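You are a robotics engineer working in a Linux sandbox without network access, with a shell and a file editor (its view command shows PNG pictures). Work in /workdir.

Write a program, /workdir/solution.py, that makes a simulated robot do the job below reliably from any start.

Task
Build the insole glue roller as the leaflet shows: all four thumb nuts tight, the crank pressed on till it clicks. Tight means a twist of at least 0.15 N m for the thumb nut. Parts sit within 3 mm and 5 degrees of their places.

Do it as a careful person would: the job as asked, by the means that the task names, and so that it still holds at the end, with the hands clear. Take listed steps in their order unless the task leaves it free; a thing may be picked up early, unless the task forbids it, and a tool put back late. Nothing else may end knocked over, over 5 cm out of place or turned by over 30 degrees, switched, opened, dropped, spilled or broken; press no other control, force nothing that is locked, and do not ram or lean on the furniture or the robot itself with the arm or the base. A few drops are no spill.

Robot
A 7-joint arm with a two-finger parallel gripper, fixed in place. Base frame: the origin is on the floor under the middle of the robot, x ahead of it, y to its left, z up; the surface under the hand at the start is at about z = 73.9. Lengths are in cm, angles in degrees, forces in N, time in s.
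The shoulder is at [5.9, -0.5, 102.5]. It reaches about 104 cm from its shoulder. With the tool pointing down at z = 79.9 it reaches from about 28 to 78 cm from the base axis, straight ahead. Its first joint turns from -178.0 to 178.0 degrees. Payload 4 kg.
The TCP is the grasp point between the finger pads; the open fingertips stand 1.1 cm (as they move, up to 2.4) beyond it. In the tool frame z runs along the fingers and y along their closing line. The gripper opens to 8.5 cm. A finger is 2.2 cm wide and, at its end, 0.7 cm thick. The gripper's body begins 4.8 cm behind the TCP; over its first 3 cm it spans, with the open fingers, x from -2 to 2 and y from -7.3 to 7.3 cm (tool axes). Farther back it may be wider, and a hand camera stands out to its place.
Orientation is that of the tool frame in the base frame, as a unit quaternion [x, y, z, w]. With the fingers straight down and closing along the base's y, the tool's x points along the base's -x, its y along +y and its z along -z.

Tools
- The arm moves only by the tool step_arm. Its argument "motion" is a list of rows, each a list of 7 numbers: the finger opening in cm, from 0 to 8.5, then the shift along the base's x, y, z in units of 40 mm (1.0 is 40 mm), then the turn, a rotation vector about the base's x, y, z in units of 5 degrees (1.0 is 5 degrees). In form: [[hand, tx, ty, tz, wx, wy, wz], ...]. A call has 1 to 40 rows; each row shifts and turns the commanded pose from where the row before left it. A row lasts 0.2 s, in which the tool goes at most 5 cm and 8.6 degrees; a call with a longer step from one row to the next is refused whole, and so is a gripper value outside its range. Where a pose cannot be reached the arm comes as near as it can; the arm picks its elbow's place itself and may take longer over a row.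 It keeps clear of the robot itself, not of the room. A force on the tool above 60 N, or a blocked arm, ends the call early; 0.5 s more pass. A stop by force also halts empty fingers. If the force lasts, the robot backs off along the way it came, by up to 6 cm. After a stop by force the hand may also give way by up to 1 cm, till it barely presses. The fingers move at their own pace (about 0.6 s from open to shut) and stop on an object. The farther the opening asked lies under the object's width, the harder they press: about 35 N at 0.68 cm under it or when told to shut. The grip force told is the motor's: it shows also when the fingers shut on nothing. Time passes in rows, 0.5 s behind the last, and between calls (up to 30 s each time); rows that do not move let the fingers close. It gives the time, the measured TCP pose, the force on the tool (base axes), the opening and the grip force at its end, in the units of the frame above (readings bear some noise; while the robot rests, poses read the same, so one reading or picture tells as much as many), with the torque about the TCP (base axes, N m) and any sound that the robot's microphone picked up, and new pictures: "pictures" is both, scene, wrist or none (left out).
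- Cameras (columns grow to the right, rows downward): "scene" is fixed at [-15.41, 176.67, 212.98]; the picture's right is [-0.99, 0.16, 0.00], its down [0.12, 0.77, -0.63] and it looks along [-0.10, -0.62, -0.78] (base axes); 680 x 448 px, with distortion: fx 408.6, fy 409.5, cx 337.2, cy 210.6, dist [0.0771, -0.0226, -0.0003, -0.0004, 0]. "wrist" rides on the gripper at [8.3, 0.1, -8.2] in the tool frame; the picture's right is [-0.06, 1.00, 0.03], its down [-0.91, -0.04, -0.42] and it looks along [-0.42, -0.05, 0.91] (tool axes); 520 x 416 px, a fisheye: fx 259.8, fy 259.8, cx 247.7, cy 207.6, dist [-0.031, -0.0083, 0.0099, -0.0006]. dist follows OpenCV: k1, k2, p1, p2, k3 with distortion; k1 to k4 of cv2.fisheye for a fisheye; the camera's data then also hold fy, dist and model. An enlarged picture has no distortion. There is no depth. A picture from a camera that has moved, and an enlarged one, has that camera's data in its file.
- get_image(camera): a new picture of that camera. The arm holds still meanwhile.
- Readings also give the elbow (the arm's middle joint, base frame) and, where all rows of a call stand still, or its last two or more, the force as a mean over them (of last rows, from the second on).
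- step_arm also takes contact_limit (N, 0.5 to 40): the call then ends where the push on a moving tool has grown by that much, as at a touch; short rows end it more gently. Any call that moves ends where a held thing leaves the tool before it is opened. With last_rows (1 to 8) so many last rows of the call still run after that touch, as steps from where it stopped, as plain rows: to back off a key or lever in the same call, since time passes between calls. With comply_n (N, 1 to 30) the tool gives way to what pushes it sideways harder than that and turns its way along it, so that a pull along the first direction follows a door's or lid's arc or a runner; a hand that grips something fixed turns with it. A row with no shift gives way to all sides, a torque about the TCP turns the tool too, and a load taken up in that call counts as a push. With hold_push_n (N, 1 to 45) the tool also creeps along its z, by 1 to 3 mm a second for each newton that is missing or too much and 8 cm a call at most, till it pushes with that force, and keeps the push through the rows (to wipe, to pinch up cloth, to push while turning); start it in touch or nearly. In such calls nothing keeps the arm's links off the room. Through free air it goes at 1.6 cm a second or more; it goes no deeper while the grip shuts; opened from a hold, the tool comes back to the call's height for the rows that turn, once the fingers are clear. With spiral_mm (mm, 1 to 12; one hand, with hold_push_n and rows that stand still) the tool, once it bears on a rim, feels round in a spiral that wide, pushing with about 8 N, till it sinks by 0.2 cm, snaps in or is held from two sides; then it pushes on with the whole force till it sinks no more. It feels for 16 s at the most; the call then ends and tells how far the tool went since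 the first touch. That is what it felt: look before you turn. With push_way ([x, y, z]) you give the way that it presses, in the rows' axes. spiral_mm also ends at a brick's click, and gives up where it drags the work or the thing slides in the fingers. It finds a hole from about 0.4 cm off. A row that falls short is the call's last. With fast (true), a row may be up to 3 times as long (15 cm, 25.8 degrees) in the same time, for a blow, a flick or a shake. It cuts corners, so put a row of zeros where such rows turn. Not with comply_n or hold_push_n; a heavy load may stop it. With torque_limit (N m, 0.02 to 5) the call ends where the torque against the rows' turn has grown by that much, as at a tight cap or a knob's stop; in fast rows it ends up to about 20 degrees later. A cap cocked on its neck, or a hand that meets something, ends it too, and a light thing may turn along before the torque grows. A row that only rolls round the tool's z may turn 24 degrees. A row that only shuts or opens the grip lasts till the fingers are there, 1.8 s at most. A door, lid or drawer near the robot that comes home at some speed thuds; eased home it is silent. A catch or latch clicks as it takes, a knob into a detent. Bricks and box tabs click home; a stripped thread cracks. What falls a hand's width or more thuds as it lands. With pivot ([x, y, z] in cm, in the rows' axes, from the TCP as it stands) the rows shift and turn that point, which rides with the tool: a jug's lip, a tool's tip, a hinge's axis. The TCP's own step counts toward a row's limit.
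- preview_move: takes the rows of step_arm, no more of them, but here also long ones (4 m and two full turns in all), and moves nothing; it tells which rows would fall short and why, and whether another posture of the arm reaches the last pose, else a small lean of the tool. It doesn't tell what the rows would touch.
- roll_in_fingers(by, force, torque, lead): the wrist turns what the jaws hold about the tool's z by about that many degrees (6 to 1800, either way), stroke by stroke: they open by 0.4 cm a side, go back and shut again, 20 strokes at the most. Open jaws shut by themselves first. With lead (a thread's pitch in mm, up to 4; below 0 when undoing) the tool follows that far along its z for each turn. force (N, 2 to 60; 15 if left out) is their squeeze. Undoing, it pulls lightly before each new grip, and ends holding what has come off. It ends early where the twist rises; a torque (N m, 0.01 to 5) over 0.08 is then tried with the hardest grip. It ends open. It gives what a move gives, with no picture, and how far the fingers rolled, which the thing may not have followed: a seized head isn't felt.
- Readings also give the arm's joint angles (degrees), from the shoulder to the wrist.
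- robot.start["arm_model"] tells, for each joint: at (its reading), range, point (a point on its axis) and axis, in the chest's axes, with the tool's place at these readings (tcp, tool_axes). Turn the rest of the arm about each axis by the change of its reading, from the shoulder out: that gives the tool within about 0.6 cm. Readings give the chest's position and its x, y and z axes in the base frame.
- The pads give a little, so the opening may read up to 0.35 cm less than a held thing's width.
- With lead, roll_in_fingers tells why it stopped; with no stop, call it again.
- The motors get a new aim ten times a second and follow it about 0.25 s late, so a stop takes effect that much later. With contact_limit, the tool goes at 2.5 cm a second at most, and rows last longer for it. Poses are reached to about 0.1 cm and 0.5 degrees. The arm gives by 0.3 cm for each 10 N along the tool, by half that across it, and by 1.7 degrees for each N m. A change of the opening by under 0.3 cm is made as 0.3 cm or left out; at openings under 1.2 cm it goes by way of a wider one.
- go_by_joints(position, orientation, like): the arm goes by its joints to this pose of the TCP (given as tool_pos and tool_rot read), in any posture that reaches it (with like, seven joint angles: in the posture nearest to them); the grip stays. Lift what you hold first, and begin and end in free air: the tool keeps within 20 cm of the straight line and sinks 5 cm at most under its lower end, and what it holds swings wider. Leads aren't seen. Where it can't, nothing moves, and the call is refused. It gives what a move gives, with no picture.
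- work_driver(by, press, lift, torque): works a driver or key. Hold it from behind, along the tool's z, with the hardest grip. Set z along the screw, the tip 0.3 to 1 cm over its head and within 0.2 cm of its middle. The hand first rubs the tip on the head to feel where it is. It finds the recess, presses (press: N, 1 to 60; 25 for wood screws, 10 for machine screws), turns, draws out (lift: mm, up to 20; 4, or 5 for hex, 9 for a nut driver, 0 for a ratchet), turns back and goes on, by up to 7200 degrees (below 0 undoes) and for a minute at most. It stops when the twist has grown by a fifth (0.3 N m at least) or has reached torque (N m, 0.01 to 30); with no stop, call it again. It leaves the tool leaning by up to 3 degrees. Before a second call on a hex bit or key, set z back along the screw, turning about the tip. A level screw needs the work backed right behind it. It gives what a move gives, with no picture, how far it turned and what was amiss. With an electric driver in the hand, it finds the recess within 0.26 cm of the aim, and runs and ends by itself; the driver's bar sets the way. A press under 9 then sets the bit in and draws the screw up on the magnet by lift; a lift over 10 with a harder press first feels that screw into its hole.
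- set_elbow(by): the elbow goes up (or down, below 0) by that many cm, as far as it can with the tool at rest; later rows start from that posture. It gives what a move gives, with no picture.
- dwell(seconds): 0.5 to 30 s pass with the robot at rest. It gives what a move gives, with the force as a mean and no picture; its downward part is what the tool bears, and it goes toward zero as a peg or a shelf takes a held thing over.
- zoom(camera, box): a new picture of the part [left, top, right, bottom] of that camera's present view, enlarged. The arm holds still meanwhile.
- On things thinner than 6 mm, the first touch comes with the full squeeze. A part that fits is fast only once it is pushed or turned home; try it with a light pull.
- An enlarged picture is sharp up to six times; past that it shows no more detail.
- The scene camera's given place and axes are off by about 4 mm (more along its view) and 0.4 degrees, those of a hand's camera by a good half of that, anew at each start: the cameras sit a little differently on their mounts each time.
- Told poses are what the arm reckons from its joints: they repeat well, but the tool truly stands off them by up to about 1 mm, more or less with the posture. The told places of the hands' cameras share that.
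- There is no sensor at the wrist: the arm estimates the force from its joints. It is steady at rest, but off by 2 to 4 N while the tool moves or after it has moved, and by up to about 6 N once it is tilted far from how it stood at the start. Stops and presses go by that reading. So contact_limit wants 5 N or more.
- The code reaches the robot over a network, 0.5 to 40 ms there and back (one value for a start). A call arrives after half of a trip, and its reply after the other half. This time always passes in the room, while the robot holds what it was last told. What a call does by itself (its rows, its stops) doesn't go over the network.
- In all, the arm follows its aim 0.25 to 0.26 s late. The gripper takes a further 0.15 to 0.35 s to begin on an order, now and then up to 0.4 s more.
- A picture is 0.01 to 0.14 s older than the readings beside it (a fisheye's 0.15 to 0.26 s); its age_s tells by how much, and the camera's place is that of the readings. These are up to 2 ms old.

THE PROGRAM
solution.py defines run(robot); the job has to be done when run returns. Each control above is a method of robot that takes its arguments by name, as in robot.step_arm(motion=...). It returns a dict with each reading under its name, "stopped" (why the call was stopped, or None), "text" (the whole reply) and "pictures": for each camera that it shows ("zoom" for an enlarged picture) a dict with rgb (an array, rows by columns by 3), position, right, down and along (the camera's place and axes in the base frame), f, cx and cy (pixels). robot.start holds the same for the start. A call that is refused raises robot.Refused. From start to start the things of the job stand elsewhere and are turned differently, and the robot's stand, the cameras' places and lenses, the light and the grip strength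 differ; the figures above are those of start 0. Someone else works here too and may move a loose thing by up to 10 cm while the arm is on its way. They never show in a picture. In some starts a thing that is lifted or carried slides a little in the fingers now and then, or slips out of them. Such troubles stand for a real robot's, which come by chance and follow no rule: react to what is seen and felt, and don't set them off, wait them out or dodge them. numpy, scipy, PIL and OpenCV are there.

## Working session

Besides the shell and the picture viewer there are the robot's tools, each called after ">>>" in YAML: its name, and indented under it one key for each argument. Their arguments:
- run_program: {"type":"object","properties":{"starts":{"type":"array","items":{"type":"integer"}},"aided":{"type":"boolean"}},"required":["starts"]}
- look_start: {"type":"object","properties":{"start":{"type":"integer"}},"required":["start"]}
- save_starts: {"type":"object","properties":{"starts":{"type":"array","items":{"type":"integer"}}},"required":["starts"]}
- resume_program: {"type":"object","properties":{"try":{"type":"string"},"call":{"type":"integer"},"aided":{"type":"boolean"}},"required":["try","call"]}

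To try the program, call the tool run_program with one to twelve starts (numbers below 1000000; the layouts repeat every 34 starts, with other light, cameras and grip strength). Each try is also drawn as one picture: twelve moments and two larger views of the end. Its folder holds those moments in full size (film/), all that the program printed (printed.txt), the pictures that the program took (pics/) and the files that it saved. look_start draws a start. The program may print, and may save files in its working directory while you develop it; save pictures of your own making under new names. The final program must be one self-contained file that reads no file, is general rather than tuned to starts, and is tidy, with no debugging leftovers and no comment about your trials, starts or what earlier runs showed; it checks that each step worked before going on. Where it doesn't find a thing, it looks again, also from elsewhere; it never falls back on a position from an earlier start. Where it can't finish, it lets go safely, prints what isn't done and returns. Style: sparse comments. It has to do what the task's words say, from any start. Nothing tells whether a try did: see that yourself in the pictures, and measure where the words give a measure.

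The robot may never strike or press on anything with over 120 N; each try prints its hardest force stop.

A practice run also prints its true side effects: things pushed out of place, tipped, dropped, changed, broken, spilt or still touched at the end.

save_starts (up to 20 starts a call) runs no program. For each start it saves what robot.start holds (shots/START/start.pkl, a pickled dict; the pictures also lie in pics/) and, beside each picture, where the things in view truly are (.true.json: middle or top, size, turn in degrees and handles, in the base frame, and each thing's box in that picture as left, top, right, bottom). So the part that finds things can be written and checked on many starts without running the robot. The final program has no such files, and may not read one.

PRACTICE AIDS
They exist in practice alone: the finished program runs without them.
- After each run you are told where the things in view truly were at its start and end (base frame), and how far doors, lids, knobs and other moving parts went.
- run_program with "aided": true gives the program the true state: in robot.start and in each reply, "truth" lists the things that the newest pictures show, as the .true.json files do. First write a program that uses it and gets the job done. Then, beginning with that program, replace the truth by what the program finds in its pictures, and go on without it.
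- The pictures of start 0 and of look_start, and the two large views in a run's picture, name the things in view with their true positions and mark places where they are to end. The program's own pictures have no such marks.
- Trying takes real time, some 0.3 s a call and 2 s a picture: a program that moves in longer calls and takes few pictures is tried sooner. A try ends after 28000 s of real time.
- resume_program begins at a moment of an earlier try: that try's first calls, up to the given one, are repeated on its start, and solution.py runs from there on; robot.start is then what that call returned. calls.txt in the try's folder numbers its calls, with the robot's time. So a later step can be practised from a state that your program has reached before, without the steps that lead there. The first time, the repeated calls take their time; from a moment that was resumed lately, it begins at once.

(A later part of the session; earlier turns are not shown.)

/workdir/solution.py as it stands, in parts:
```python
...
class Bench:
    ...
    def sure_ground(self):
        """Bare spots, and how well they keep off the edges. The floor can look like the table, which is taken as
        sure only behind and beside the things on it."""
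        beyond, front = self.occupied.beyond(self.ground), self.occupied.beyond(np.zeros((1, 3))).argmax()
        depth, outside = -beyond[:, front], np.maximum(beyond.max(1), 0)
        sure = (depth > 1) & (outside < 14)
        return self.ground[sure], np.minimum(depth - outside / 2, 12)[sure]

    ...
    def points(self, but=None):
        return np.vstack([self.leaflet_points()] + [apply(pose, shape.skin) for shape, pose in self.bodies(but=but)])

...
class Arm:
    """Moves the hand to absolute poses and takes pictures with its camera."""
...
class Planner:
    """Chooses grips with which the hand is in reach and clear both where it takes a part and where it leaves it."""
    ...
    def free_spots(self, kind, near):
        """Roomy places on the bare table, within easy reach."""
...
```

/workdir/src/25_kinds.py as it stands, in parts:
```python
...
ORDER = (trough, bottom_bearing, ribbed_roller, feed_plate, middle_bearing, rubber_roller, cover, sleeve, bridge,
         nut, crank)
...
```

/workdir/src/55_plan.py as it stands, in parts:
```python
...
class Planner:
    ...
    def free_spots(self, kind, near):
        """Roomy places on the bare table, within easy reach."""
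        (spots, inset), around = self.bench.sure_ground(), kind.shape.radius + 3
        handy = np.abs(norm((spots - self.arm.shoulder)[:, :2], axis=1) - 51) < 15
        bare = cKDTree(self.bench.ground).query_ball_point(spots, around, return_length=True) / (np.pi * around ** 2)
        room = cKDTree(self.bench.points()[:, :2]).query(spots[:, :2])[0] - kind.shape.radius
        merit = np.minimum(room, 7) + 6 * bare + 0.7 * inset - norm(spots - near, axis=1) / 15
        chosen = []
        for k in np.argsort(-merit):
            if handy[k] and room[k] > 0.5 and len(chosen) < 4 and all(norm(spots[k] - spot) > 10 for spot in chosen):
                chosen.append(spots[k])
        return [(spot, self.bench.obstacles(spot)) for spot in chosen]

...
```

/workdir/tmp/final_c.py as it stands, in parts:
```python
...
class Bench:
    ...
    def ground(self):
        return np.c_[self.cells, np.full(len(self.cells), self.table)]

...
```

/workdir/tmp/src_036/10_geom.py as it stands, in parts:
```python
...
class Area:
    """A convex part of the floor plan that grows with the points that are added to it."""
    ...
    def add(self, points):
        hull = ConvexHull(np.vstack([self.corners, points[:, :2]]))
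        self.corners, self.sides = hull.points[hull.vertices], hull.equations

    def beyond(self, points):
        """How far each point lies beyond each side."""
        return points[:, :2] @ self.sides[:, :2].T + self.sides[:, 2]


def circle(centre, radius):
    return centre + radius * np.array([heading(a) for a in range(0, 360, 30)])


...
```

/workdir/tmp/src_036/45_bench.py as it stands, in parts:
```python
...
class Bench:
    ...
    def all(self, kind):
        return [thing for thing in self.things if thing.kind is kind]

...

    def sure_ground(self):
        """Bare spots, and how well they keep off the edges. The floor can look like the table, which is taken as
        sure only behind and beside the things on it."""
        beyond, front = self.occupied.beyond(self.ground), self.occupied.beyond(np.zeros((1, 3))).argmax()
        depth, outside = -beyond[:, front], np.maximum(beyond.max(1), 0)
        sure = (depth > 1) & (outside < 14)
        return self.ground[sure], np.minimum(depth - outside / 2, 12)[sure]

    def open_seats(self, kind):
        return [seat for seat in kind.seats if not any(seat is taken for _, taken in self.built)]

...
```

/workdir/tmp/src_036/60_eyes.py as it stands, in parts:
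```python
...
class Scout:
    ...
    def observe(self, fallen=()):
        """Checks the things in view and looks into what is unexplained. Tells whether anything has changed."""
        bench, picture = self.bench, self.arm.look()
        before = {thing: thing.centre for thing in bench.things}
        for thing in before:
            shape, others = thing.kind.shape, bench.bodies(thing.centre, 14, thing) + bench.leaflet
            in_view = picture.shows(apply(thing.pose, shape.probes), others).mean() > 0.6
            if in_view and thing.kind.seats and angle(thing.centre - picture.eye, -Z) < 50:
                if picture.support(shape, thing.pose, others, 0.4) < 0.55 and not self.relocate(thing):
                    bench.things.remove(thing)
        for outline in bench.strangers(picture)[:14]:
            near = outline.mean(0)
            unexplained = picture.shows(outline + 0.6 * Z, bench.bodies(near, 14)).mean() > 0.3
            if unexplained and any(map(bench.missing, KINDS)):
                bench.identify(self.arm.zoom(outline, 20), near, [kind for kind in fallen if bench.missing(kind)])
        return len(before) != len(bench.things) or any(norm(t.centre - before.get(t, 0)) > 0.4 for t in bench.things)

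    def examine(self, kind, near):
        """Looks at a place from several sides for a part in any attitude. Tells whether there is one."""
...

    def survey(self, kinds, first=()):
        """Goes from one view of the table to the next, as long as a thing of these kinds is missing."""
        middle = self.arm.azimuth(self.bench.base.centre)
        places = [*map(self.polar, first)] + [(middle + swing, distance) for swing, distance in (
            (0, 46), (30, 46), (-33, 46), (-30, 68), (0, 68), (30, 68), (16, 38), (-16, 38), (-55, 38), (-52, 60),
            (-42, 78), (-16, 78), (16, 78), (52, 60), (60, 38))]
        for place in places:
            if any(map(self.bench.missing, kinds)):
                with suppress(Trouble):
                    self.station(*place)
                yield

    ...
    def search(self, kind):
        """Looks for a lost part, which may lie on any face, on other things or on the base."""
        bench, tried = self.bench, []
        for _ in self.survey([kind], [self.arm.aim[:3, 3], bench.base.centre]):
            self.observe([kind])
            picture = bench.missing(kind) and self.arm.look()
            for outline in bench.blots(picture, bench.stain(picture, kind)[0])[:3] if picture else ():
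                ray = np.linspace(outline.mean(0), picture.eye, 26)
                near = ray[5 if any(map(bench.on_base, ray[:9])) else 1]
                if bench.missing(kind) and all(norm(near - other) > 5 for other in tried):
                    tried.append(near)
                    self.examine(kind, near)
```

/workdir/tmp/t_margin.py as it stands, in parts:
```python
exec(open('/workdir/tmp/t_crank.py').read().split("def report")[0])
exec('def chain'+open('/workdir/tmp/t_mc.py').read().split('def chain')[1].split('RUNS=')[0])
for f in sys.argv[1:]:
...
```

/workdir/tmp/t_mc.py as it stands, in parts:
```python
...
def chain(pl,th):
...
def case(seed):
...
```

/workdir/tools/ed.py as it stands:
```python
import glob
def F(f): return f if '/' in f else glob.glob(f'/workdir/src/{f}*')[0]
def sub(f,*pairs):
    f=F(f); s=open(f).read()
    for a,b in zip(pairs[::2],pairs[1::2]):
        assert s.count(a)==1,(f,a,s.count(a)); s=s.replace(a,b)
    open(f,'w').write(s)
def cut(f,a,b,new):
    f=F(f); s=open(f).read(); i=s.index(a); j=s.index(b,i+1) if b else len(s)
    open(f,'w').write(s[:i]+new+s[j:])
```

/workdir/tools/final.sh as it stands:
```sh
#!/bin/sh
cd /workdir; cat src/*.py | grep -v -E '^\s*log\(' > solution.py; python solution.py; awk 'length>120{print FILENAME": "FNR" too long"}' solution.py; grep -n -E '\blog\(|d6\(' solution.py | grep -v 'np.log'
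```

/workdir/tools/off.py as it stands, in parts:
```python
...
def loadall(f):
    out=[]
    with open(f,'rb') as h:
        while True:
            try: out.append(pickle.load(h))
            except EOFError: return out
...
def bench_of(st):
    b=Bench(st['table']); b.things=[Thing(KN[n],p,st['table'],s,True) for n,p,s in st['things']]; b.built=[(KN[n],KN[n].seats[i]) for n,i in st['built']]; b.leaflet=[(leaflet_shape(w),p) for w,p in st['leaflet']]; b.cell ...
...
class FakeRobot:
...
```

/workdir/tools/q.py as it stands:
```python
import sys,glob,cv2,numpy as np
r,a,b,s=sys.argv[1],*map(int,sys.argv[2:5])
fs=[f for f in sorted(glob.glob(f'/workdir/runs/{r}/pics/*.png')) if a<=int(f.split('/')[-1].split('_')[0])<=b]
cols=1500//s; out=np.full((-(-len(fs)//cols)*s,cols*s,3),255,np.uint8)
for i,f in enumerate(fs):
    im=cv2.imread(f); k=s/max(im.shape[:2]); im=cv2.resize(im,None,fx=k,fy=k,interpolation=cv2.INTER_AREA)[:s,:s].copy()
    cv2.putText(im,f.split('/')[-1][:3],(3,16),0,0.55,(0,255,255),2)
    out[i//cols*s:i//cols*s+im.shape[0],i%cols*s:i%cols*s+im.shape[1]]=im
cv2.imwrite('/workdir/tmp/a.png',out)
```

```bash
cd /workdir; python tools/q.py 037_start3513 186 250 300
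```

```text
(no output)
```

View /workdir/tmp/a.png

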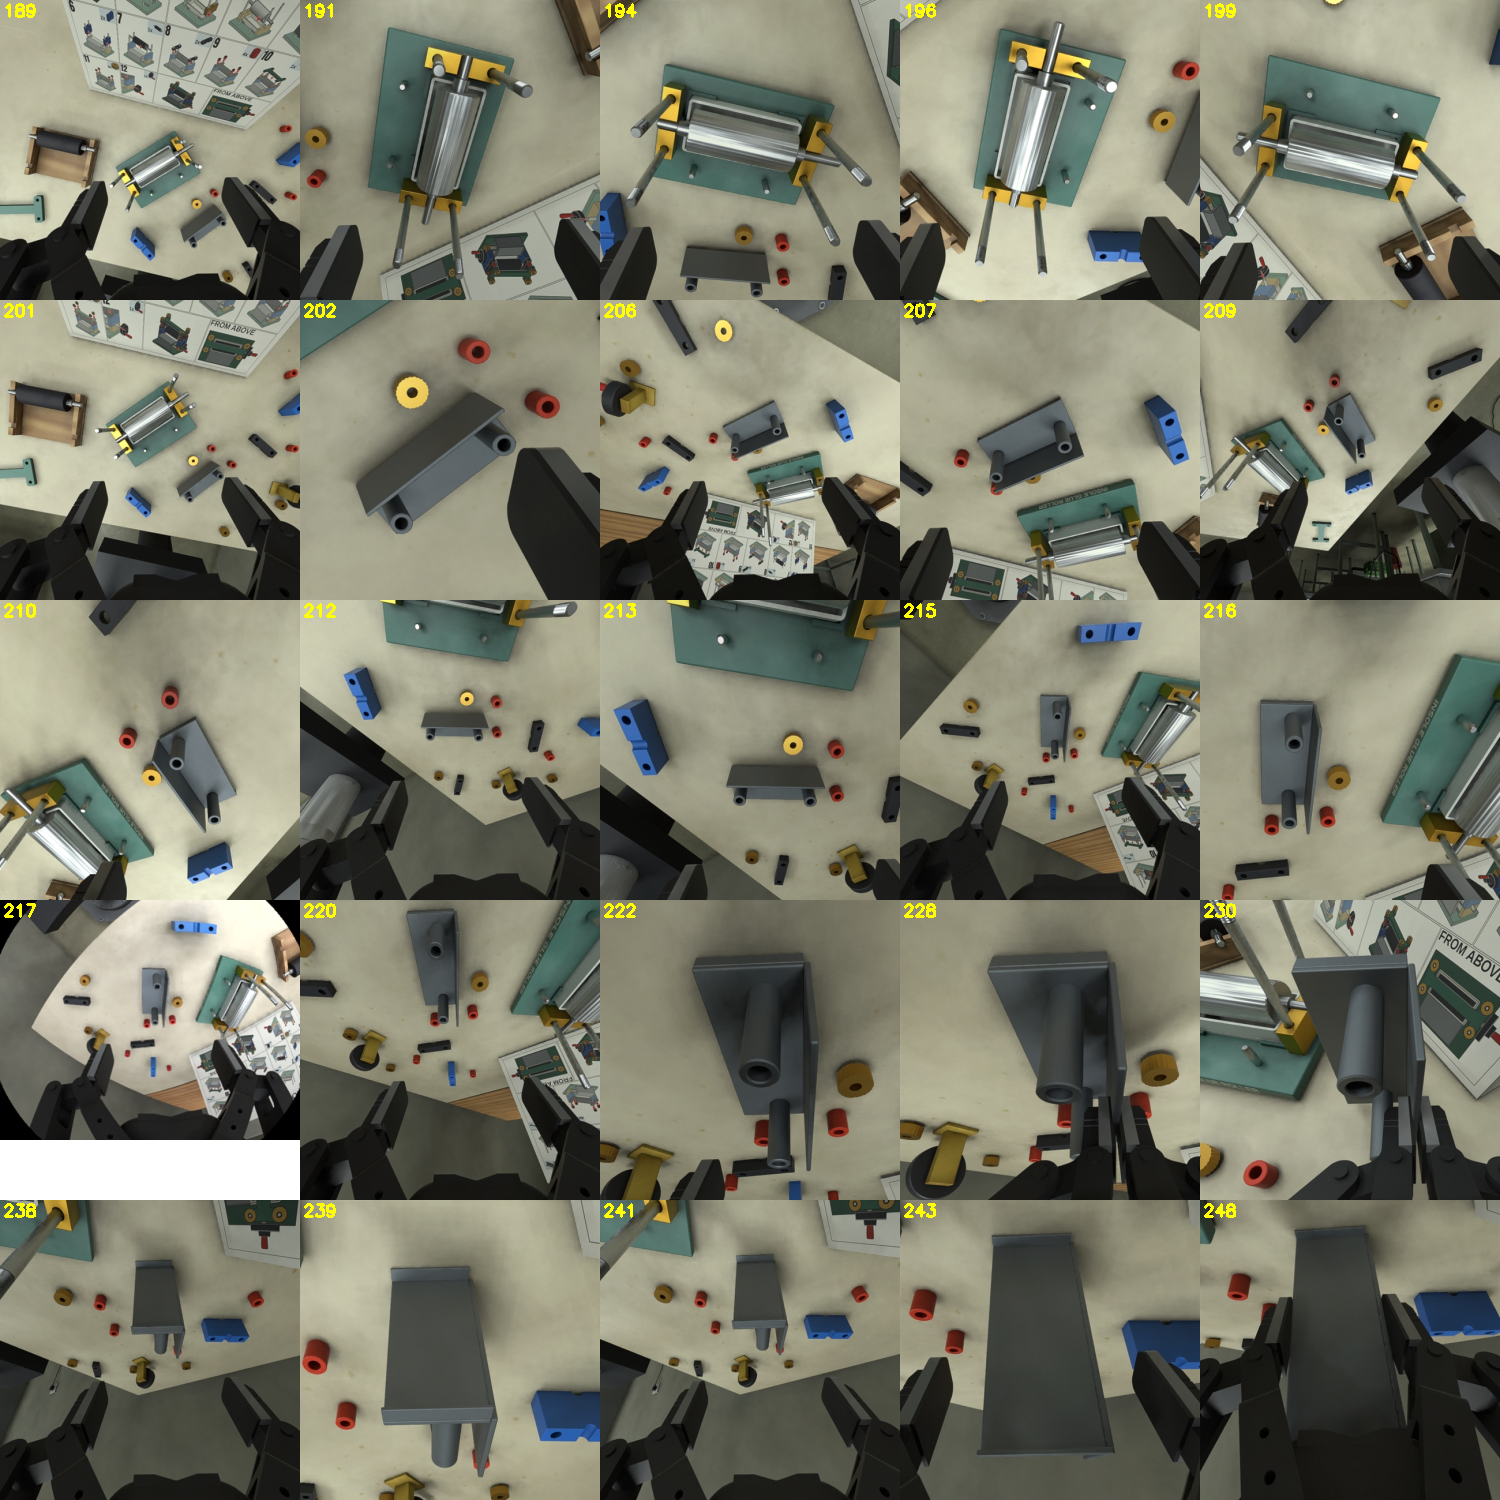

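```bash
cd /workdir; grep -n -E "log\(|injected|test over" solution.py; python tools/q.py 037_start3513 249 262 300; cp tmp/a.png tmp/b.png; cat > tmp/t_edge.py <<'E'
exec(open('/workdir/tools/off.py').read())
st=loadall('/workdir/runs/037_start3513/exam.pkl')[0]; b=bench_of(st); pl=Planner(Arm(FakeRobot(3513%34)),b)
im=np.full((600,1500,3),255,np.uint8); uv=lambda p:(int(750-6*p[1]),int(640-6*p[0]))
for p in b.ground: cv2.circle(im,uv(p),2,(190,190,190),-1)
for p in b.sure_ground()[0]: cv2.circle(im,uv(p),2,(0,190,0),-1)
for p in b.points(): cv2.circle(im,uv(p),1,(200,0,0),-1)
for s,_ in pl.free_spots(feed_plate,np.array([65,-2,80])): cv2.circle(im,uv(s),7,(0,0,255),-1); print(s)
cv2.drawMarker(im,uv((50,-43.8)),(0,0,0),0,20,2)
cv2.imwrite('/workdir/tmp/a.png',np.vstack([cv2.imread('/workdir/tmp/b.png'),im]))
E
python tmp/t_edge.py; grep -n "def colours" -A36 src/30_vision.py; grep -n "^class Area" -A22 src/10_geom.py
```

```text
568:        level = np.log(cv2.GaussianBlur(self.smooth, (0, 0), 1.0) + 10)
593:        level = np.log(self.smooth + 30) * 1000
[ 50.  -45.   74.5]
[64.  -4.  74.5]
[41.  25.  74.5]
[ 43.  -37.   74.5]
85:    def colours(self, ground=NO_POINTS):
86-        """Masks of the table and of the parts' colours, judged against the table's own colour at the ground points."""
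87-        level = np.log(cv2.GaussianBlur(self.smooth, (0, 0), 1.0) + 10)
88-        slope = np.hypot(cv2.Sobel(level, cv2.CV_32F, 1, 0), cv2.Sobel(level, cv2.CV_32F, 0, 1)).max(2) / 8
89-        even = ~grown(slope > max(0.012, 3 * np.percentile(slope, 30)), 2)
90-        labels = cv2.connectedComponents(even.astype(np.uint8), connectivity=4)[1]
91-        samples = self.project(ground[self.shows(ground)])
92-        if len(samples) < 30:
93-            sizes = np.bincount(labels[even], np.exp(3 * level.mean(2))[even], 1)
94-            tones, regions = level[labels == sizes.argmax()], np.flatnonzero(sizes > 0.15 * sizes.max())
95-        else:
96-            tones, regions = self.lookup(level, samples), self.lookup(labels, samples)
97-        level = level - np.median(tones, 0)
98-        red, blue, light = level[..., 0] - level[..., 1], level[..., 2] - level[..., 1], level.mean(2)
99-        plain = (np.abs(blue - red) < 0.09) & (np.abs(light + 0.2) < 0.45)
100-        bare = grown(np.isin(labels, regions) & even, 4) & plain
101-        grey = (np.abs(red + 0.04) < 0.15) & (np.abs(blue - 0.12) < 0.19) & ~bare
102-        return {"bare": bare, "plain": plain, "wood": ~bare, "grey": grey,
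103-                "steel": grey & (light > -0.5), "black": grey & (light < -0.5),
104-                "green": (red < -0.14) & (blue < -0.7 * red),
105-                "blue": (blue > 0.2) & (blue - red > 0.36),
106-                "red": red + 0.3 * np.minimum(blue, 0) > 0.24,
107-                "brass": (blue < -0.15) & (red + 0.5 * blue < 0.2)}
108-
109-    @cached_property
110-    def edge_distances(self):
111-        """For eight directions, each pixel's distance to the nearest edge that runs that way."""
112-        level = np.log(self.smooth + 30) * 1000
113-        gx, gy = cv2.Sobel(level, cv2.CV_32F, 1, 0), cv2.Sobel(level, cv2.CV_32F, 0, 1)
114-        strongest = (gx * gx + gy * gy).argmax(2)[..., None]
115-        gx, gy = (np.take_along_axis(g, strongest, 2)[..., 0] for g in (gx, gy))
116-        floor = max(45.0, 2.6 * float(np.median(np.hypot(gx, gy))))
117-        edge = cv2.Canny(gx.astype(np.int16), gy.astype(np.int16), floor, 1.8 * floor, L2gradient=True) > 0
118-        way = (np.arctan2(gy, gx) + np.pi / 2) * 8 / np.pi
119-        return np.array([cv2.distanceTransform((~edge | (np.abs((way - k + 4) % 8 - 4) > 1.1)).astype(np.uint8),
120-                                               cv2.DIST_L2, 3) for k in range(8)])
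121-
76:class Area:
77-    """A convex part of the floor plan that grows with the points that are added to it."""
78-
79-    def __init__(self):
80-        self.corners, self.sides = np.zeros((0, 2)), None
81-
82-    def add(self, points):
83-        hull = ConvexHull(np.vstack([self.corners, points[:, :2]]))
84-        self.corners, self.sides = hull.points[hull.vertices], hull.equations
85-
86-    def beyond(self, points):
87-        """How far each point lies beyond each side."""
88-        return points[:, :2] @ self.sides[:, :2].T + self.sides[:, 2]
89-
90-
91-def circle(centre, radius):
92-    return centre + radius * np.array([heading(a) for a in range(0, 360, 30)])
93-
94-
95-def box(x, y, z):
96-    """Each extent is a half size or a (from, to) pair."""
97-    spans = np.array([sorted(s) if np.ndim(s) else (-s, s) for s in (x, y, z)], float)
98-    return spans[:, 0], spans[:, 1], -1
```

View /workdir/tmp/a.png

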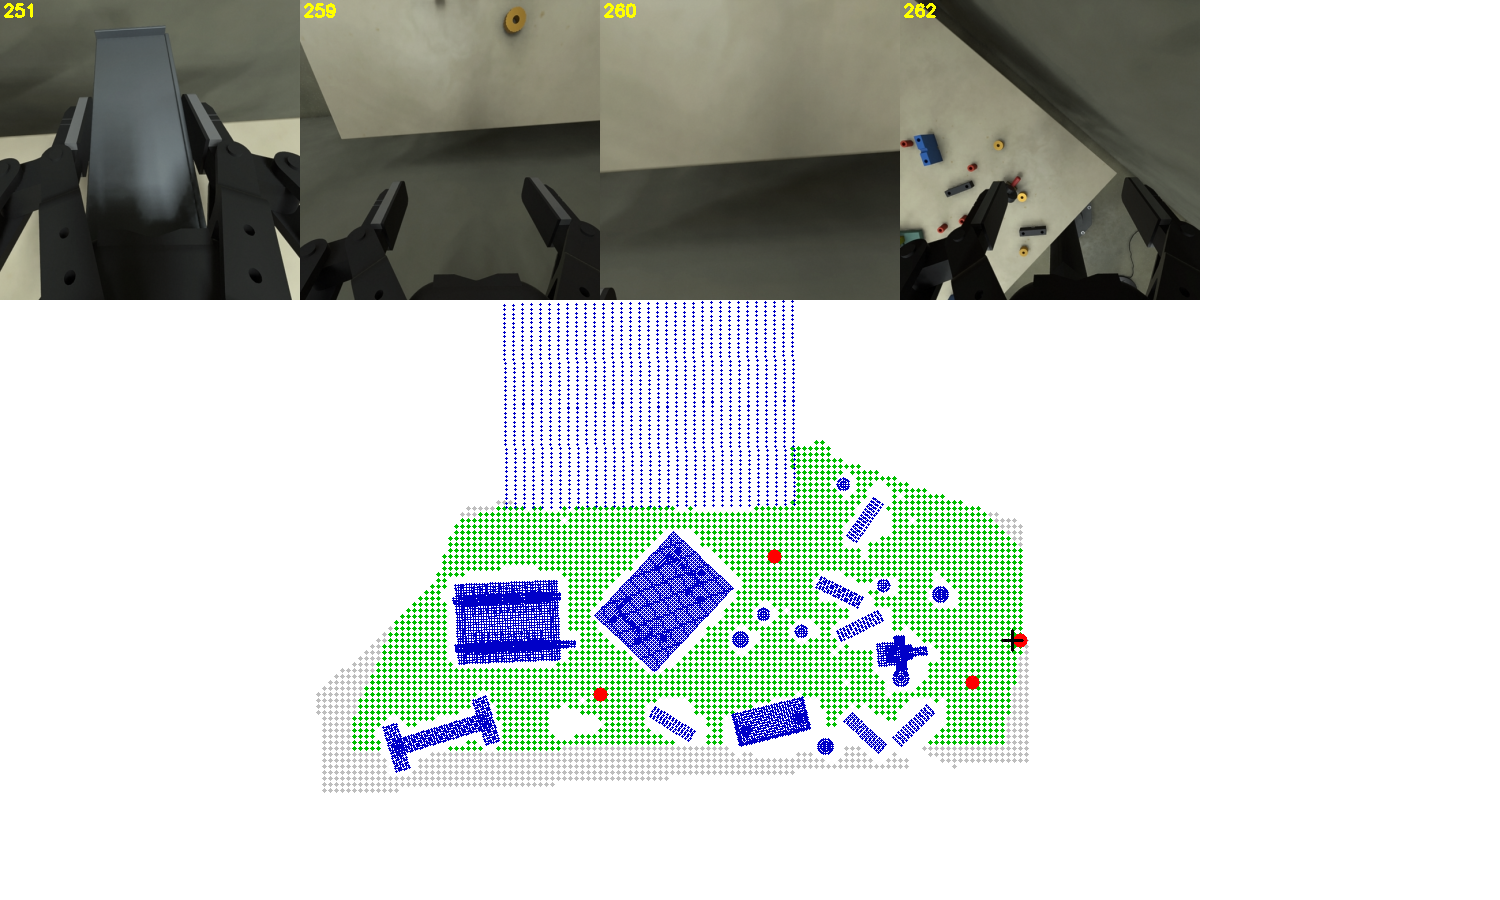

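```bash
cd /workdir; grep -n "sure_ground" src/*.py; grep -n "^def likeliest" -A22 src/40_scan.py | grep -n Thing; PYTHONPATH=tools python - <<'E'
from ed import *
sub('45','''    def sure_ground(self):
''','''    def sure_ground(self, margin):
''','''        depth, outside = -beyond[:, front], np.maximum(beyond.max(1), 0)
        sure = (depth > 1) & (outside < 14)
''','''        depth, outside, seen = -beyond[:, front], np.maximum(beyond.max(1), 0), Area()
        seen.add(self.ground)
        sure = (depth > 1) & (outside < 14) & (seen.beyond(self.ground).max(1) < -margin)
''')
sub('55','''        (spots, inset), around = self.bench.sure_ground(), kind.shape.radius + 3
''','''        around = kind.shape.radius + 3
        spots, inset = self.bench.sure_ground(around)
''')
sub('60','''    def survey(self, kinds, first=()):''','''    def verify(self, thing):
        """Settles on which face a thing lies. A doubtful find that is not borne out is forgotten."""
        self.bench.things.remove(thing)
        if not self.examine(thing.kind, thing.centre) and thing.score > 0.75:
            self.bench.add(replace(thing, checked=True))

    def survey(self, kinds, first=()):''','''                    tried.append(near)
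                    self.examine(kind, near)
''','''                    tried.append(near)
                    self.examine(kind, near)
            for thing in bench.all(kind):
                if not thing.checked and thing in bench.things:
                    self.verify(thing)
''')
sub('80','''                bench.things.remove(thing)
                if not self.examine(kind, thing.centre) and thing.score > 0.75:
                    bench.add(replace(thing, checked=True))
                return None
''','''                return self.verify(thing)
''')
E
cat > tmp/t_spots.py <<'E'
exec(open('/workdir/tools/off.py').read())
by={}
for f in sorted(glob.glob('/workdir/runs/02[5-9]_*/state.pkl')+glob.glob('/workdir/runs/03[17]_*/state.pkl')): by[int(f.split('start')[1].split('/')[0])%34]=f
for lay,f in sorted(by.items()):
    row=[]; seen=set()
    for st in loadall(f):
        b=bench_of(st); kind=next(k for k in ORDER if b.open_seats(k))
        if kind in seen or not b.all(kind): continue
        seen.add(kind); a=Area(); a.add(b.ground)
        sp=Planner(Arm(FakeRobot(lay)),b).free_spots(kind,b.all(kind)[0].centre)
        row.append(f"{len(sp)}/{min([-a.beyond(s[None]).max() for s,_ in sp]+[99]):.0f}")
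    print(lay,*row,flush=True)
E
(timeout 200 python tmp/t_mc.py 9000 > tmp/mc_d.txt 2>&1 &) ; time timeout 200 python tmp/t_spots.py; sleep 100; cut -c1-130 tmp/mc_d.txt | grep -v " D[0-9]" ; wc -l tmp/mc_d.txt
```

```text
src/45_bench.py:23:    def sure_ground(self):
src/55_plan.py:103:        (spots, inset), around = self.bench.sure_ground(), kind.shape.radius + 3
0 1/12 4/7 0/99 3/13
1 0/99 4/13 0/99 1/12 4/12 1/25 4/12 4/13 2/14 4/13 4/10
2 2/13 4/7 0/99 1/11
3 1/10 4/8 0/99 2/11 4/8 1/23 4/7 4/8 1/31 4/8 4/8
4 2/13 4/13 1/14 4/14 4/13 1/17 4/7 4/15 2/17 4/6 4/9
5 2/17 4/8 0/99 4/11
6 2/10 4/8 0/99 4/10 4/8 0/99 4/7 4/9 1/13 4/14 4/8
7 4/10 4/10 2/14 4/11 4/10 3/13 4/7 4/8 3/13 4/19 4/12
8 3/23 4/24 1/35 3/23
9 3/10 4/8 0/99 1/10 4/8 0/99 4/8 4/8 0/99 4/8 4/8
10 2/13 4/9 1/20 4/20 4/31 3/20 4/9 4/9 4/20 4/9 4/29
11 3/10 4/8 0/99 4/10
12 3/10 4/8 0/99 4/11 4/8 1/13 4/7 4/13 2/13 4/21 4/8
13 1/10 4/7 0/99 2/10 4/8 0/99 4/7 4/9 1/16 4/9 4/8
14 2/10 4/8 0/99 2/11
16 1/10 4/8 0/99 2/10 4/7 0/99 4/8 4/9 2/13 4/14 4/8
17 2/12 4/13 0/99 3/12
20 2/14 4/10 0/99 2/26
21 1/10 4/9 0/99 2/10 4/15 1/13 4/9 4/14 1/18 4/12 4/14
22 4/10 4/7 1/14 4/10 4/8 2/13 4/7 4/17 4/13 4/17 4/8
23 1/11 4/10 0/99 1/12 4/12 0/99 4/14 4/14 1/19 4/13 4/8
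24 1/10 4/9 1/14 3/11 4/8 2/14 4/7 4/11 2/14 4/21 4/12
27 2/16 4/13 4/18 4/22 4/16 4/20 4/17 4/13 4/17 4/23 4/15
28 2/10 4/8 0/99 3/10 4/8 0/99 4/9 4/10 2/16 4/10 4/14
30 1/17 4/15 0/99 2/11 4/8 2/15 4/9 4/9 2/13 4/9 4/9
31 3/11 4/10 0/99 4/11 4/10 2/15 4/7 4/9 3/14 4/16 4/8
32 4/10 4/7 1/14 2/10 4/7 2/13 4/7 4/18 4/14 4/15 4/8
33 2/11 4/12 0/99 4/15 4/13 4/13 4/12 4/21 4/13 4/14 4/14
1 9002 thumb nut [-0.2  1.   0. ] r 71 base 0.9 NONE 18
15 tmp/mc_d.txt
real	0m8.315s
user	0m7.345s
sys	0m0.286s
```

```bash
cd /workdir; PYTHONPATH=tools python - <<'E'
from ed import *
sub('45','''    def sure_ground(self, margin):
''','''    def sure_ground(self):
''','''        sure = (depth > 1) & (outside < 14) & (seen.beyond(self.ground).max(1) < -margin)
        return self.ground[sure], np.minimum(depth - outside / 2, 12)[sure]
''','''        edge = -seen.beyond(self.ground).max(1)
        sure = (depth > 1) & (outside < 14) & (edge > 4.5)
        return self.ground[sure], np.minimum(depth - outside / 2, edge - 3).clip(max=12)[sure]
''')
sub('55','''        around = kind.shape.radius + 3
        spots, inset = self.bench.sure_ground(around)
''','''        (spots, inset), around = self.bench.sure_ground(), kind.shape.radius + 3
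''')
E
python tmp/t_spots.py > tmp/new.txt; sed "1s#.*#exec(open('/workdir/tools/off.py').read().replace('/workdir/src/','/workdir/tmp/src_036/'))#" tmp/t_spots.py > tmp/t_spots_old.py; python tmp/t_spots_old.py > tmp/old.txt; paste -d'|' tmp/old.txt tmp/new.txt | column -t -s'|'
cat > tmp/t_one.py <<'E'
import sys; old=sys.argv[1]=='old'; sys.argv[1]='x'
src=open('/workdir/tmp/t_mc.py').read()
if old: src=src.replace(".read())",".read().replace('/workdir/src/','/workdir/tmp/src_036/'))",1)
exec(src)
pl,th,nb=case(9002); print('old' if old else 'new',chain(pl,th))
E
python tmp/t_one.py old & python tmp/t_one.py new; wait
: > tmp/exp.py; sh tools/final.sh; diff tmp/final_c.py solution.py; awk 'length>120' solution.py; grep -n "def likeliest" -A30 solution.py | grep -n "Thing("
```

```text
new ['NONE']
old ['NONE']
342c342
< def top_to_bottom(height, slides=(0,), y=0.0):
---
> def top_to_bottom(height, slides=(0,), y=0.0, z=0.0):
344c344
<     return [grip._replace(pose=shift(0, y, height / 2) @ turn(90 * X) @ grip.pose)
---
>     return [grip._replace(pose=shift(0, y, z + height / 2) @ turn(90 * X) @ grip.pose)
460c460
<                   + pinches((0, -2.5, 0.9), 0, 0.26, (0.6,), 6, (0,)), PIN_TOP)
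---
>                   + pinches((0, -2.5, 0.9), 0, 0.26, (0.6,), 6, (0,)) + top_to_bottom(0.29, y=1.3, z=5.03), PIN_TOP)
963,965c963,967
<         depth, outside = -beyond[:, front], np.maximum(beyond.max(1), 0)
<         sure = (depth > 1) & (outside < 14)
<         return self.ground[sure], np.minimum(depth - outside / 2, 12)[sure]
---
>         depth, outside, seen = -beyond[:, front], np.maximum(beyond.max(1), 0), Area()
>         seen.add(self.ground)
>         edge = -seen.beyond(self.ground).max(1)
>         sure = (depth > 1) & (outside < 14) & (edge > 4.5)
>         return self.ground[sure], np.minimum(depth - outside / 2, edge - 3).clip(max=12)[sure]
1353a1356,1361
> def overhung(thing, tool, opening):
>     """Whether the fingers would land on a part on their way down to one of its walls."""
>     way = between(tool, poised(tool), np.arange(0.25, 2.1, 0.25))
>     return clearance(apply(thing.pose, thing.kind.shape.skin), [(gripper_shape(opening), pose) for pose in way], 1) < 0
> 
> 
1402,1403c1410,1412
<                 if cost + extra < min(best.cost, limit):
<                     room = self.room(tool, grip.width + 2 * gap, obstacles[thing], thing.draw)
---
>                 opening = grip.width + 2 * gap
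>                 if cost + extra < min(best.cost, limit) and not (grip.width < 1 and overhung(thing, tool, opening)):
>                     room = self.room(tool, opening, obstacles[thing], thing.draw)
1708a1718,1723
>     def verify(self, thing):
>         """Settles on which face a thing lies. A doubtful find that is not borne out is forgotten."""
>         self.bench.things.remove(thing)
>         if not self.examine(thing.kind, thing.centre) and thing.score > 0.75:
>             self.bench.add(replace(thing, checked=True))
> 
1738a1754,1756
>             for thing in bench.all(kind):
>                 if not thing.checked and thing in bench.things:
>                     self.verify(thing)
2023,2026c2041
<                 bench.things.remove(thing)
<                 if not self.examine(kind, thing.centre) and thing.score > 0.75:
<                     bench.add(replace(thing, checked=True))
<                 return None
---
>                 return self.verify(thing)
26:909-    return Thing(kind, shift(-height * Z) @ level if lying else best, table, score * (evidence(best) > 0), True)bash: column: command not found
```

```bash
cd /workdir; paste -d'|' tmp/old.txt tmp/new.txt; python -c "import solution; print('imports')"; cat tmp/t_margin.py | head -30
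```

```text
0 3/2 4/6 1/2 4/7|0 3/8 4/15 0/99 4/8
1 2/4 4/13 2/1 4/2 4/12 4/3 4/7 4/13 4/3 4/13 4/10|1 2/6 4/13 1/9 4/5 4/12 4/5 4/12 4/13 4/5 4/13 4/10
2 4/0 4/2 4/0 4/0|2 4/5 4/7 3/5 4/6
3 3/1 4/6 2/5 4/6 4/6 3/6 4/6 4/8 4/5 4/8 4/6|3 1/8 4/9 1/8 3/8 4/9 2/8 4/21 4/19 3/5 4/24 4/10
4 4/-0 4/13 1/14 4/14 4/13 4/4 4/4 4/15 4/1 4/6 4/9|4 2/16 4/13 1/14 4/14 4/13 4/5 4/9 4/15 4/7 4/15 4/10
5 3/8 4/5 3/2 4/2|5 3/8 4/17 2/6 4/17
6 3/6 4/7 3/5 4/7 4/7 4/6 4/7 4/9 4/4 4/14 4/7|6 3/6 4/8 3/6 4/6 4/8 4/6 4/8 4/11 4/6 4/14 4/10
7 4/5 4/2 3/1 4/2 4/10 4/1 4/5 4/8 4/1 4/19 4/5|7 4/14 4/15 3/5 4/14 4/17 4/5 4/10 4/15 4/6 4/19 4/15
8 4/3 4/24 1/35 4/3|8 3/23 4/24 1/35 3/23
9 4/4 4/8 3/0 4/5 4/7 4/2 4/8 4/8 4/1 4/8 4/8|9 4/8 4/10 2/5 4/7 4/9 3/6 4/10 4/16 4/6 4/23 4/10
10 4/2 4/9 2/0 4/20 4/31 4/1 4/9 4/9 4/20 4/9 4/29|10 4/5 4/26 1/20 4/20 4/31 3/20 4/21 4/23 4/20 4/26 4/29
11 4/3 4/5 4/1 4/1|11 4/6 4/16 3/5 4/7
12 4/7 4/7 4/5 4/7 4/7 4/7 4/7 4/13 4/6 4/21 4/5|12 4/7 4/13 4/5 4/11 4/14 4/5 4/16 4/13 4/5 4/21 4/20
13 2/6 4/7 2/2 3/5 4/7 2/4 4/6 4/9 4/4 4/9 4/5|13 2/5 4/7 1/6 3/5 4/13 1/7 4/16 4/16 4/6 4/18 4/14
14 3/4 4/6 1/8 3/4|14 2/9 4/9 1/8 2/9
16 4/1 4/0 2/2 4/1 4/0 3/2 4/7 4/9 4/1 4/14 4/8|16 2/6 4/17 2/5 3/5 4/8 2/5 4/17 4/14 4/5 4/15 4/17
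17 4/4 4/13 1/0 4/4|17 3/5 4/13 0/99 4/6
20 3/5 4/10 1/2 3/5|20 3/5 4/14 0/99 3/5
21 2/8 4/9 3/5 3/10 4/15 3/7 4/9 4/14 4/8 4/12 4/14|21 2/8 4/9 3/5 3/10 4/15 3/7 4/9 4/14 4/8 4/12 4/14
22 4/4 4/6 4/4 4/4 4/6 4/4 4/6 4/17 4/11 4/17 4/8|22 4/6 4/11 4/5 4/10 4/14 4/8 4/14 4/17 4/13 4/17 4/16
23 2/2 4/10 0/99 2/2 4/12 3/4 4/14 4/14 4/7 4/13 4/8|23 1/11 4/15 0/99 1/12 4/12 3/5 4/14 4/14 4/7 4/13 4/8
24 3/0 4/6 3/0 4/3 4/5 4/2 4/6 4/11 4/1 4/21 4/12|24 3/5 4/19 2/5 4/5 4/15 4/9 4/10 4/18 4/5 4/21 4/16
27 4/0 4/13 4/18 4/22 4/16 4/20 4/17 4/13 4/17 4/23 4/15|27 3/5 4/13 4/18 4/22 4/16 4/20 4/17 4/21 4/17 4/23 4/16
28 4/4 4/8 3/4 4/4 4/8 4/1 4/9 4/10 4/4 4/10 4/14|28 4/5 4/9 4/5 4/5 4/9 4/5 4/12 4/13 4/7 4/16 4/16
30 3/2 4/15 2/0 3/0 4/8 4/9 4/9 4/9 4/9 4/9 4/9|30 1/17 4/15 1/7 2/8 4/10 4/6 4/10 4/15 4/7 4/15 4/15
31 4/1 4/10 1/-0 4/10 4/10 4/2 4/6 4/9 4/2 4/16 4/8|31 3/12 4/15 0/99 4/11 4/13 4/7 4/15 4/15 4/8 4/16 4/19
32 4/4 4/6 4/-0 4/4 4/6 4/1 4/7 4/18 4/14 4/15 4/8|32 4/8 4/15 3/6 4/8 4/17 4/7 4/17 4/18 4/15 4/15 4/22
33 4/3 4/12 2/1 4/5 4/13 4/11 4/12 4/21 4/13 4/14 4/14|33 4/5 4/16 1/6 4/15 4/14 4/11 4/15 4/21 4/13 4/15 4/17
imports
exec(open('/workdir/tmp/t_crank.py').read().split("def report")[0])
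exec('def chain'+open('/workdir/tmp/t_mc.py').read().split('def chain')[1].split('RUNS=')[0])
for f in sys.argv[1:]:
    s=int(f.split('start')[1].split('/')[0]); st=loadall(f)[0]; b=bench_of(st); a=arm_of(st,s); a.fore-=0.3; pl=Planner(a,b); out=[]; t0=time.time()
    b.leaflet=[(sh,shift(-0.8*np.cross(Z,L[:3,0]))@L) for sh,L in b.leaflet]
    for kind in ORDER:
        while b.open_seats(kind):
            ths=b.all(kind)
            if not ths: out.append(kind.name+' unseen'); b.built.append((kind,b.open_seats(kind)[0])); continue
            for i in range(6):
                p=pl.next_move(ths)
                if not p: out.append(f'{kind.name} '+' '.join(chain(pl,ths[0]))); p=pl.to_seat(ths); break
                if any(p.place.target is x for x in kind.seats): break
                p.pick.target.pose=p.place.target; pl.failed.append(p.place.tool); p=None
            if i or not p: out.append(f"{kind.name}: {i} relays{'' if p else ' FAIL'}")
            b.things.remove(p.pick.target if p else ths[0]); b.built.append((kind,p.place.target if p else b.open_seats(kind)[0]))
    z=p.grip.pose[:3,2] if p else Z
    print(s%34,f"crank w{p and p.grip.width} roll{np.degrees(np.arctan2(z[1],-z[2])):.0f} lean{np.degrees(np.arcsin(-z[0])):.0f}",out,round(time.time()-t0),flush=True)
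```

```bash
cd /workdir; cp solution.py tmp/final_d.py; python - <<'E' > tmp/list.txt
import glob
by={}
for f in sorted(glob.glob('/workdir/runs/02[3-9]_*/state.pkl')+glob.glob('/workdir/runs/03[17]_*/state.pkl')): by[int(f.split('start')[1].split('/')[0])%34]=f
print('\n'.join(by[k] for k in sorted(by)))
E
wc -l < tmp/list.txt; export OMP_NUM_THREADS=1; timeout 500 python tmp/t_margin.py $(sed -n '1~2p' tmp/list.txt) > tmp/m1.txt 2>&1 & timeout 500 python tmp/t_margin.py $(sed -n '2~2p' tmp/list.txt) > tmp/m2.txt 2>&1; wait; sort -n tmp/m1.txt tmp/m2.txt; pgrep -fa "tmp/t_" ; df -h /workdir | tail -1
```

```text
34
0 crank w2.2 roll0 lean20 [] 13
1 crank w2.2 roll15 lean20 [] 30
2 crank w2.2 roll0 lean10 [] 14
3 crank w2.2 roll0 lean10 [] 9
4 crank w2.2 roll38 lean-0 [] 18
5 crank w2.2 roll30 lean20 [] 28
6 crank w2.2 roll0 lean10 [] 26
7 crank w2.2 roll0 lean10 [] 13
8 crank w2.2 roll0 lean10 ['middle bearing: 1 relays'] 31
9 crank w2.2 roll0 lean10 ['glue trough: 1 relays'] 19
10 crank w2.2 roll0 lean10 ['buffer sleeve: 1 relays'] 14
11 crank w2.2 roll0 lean10 [] 24
12 crank w2.2 roll0 lean10 [] 13
13 crank w2.2 roll0 lean10 [] 12
14 crank w2.2 roll0 lean10 [] 14
15 crank w2.2 roll0 lean10 [] 11
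16 crank w2.2 roll0 lean10 [] 10
17 crank w2.2 roll0 lean10 ['buffer sleeve: 1 relays'] 17
18 crank w2.2 roll0 lean10 [] 12
19 crank w2.2 roll-38 lean-0 ['crank: 1 relays'] 12
20 crank w2.2 roll0 lean10 ['buffer sleeve: 1 relays'] 24
21 crank w2.2 roll15 lean20 ['bottom bearing: 1 relays'] 36
22 crank w2.2 roll38 lean-0 [] 14
23 crank w2.2 roll0 lean10 ['bottom bearing: 1 relays'] 33
24 crank w2.2 roll0 lean10 [] 13
25 crank w2.2 roll0 lean10 [] 51
26 crank w2.2 roll-38 lean-6 [] 20
27 crank w2.2 roll38 lean-0 [] 16
28 crank w2.2 roll0 lean10 [] 12
29 crank w2.2 roll0 lean10 [] 14
30 crank w2.2 roll38 lean-3 [] 15
31 crank w2.2 roll0 lean10 [] 15
32 crank w2.2 roll38 lean-0 ['bottom bearing: 1 relays'] 17
33 crank w2.2 roll15 lean20 [] 12
/dev/vda        252G   14G   68G  17% /
```

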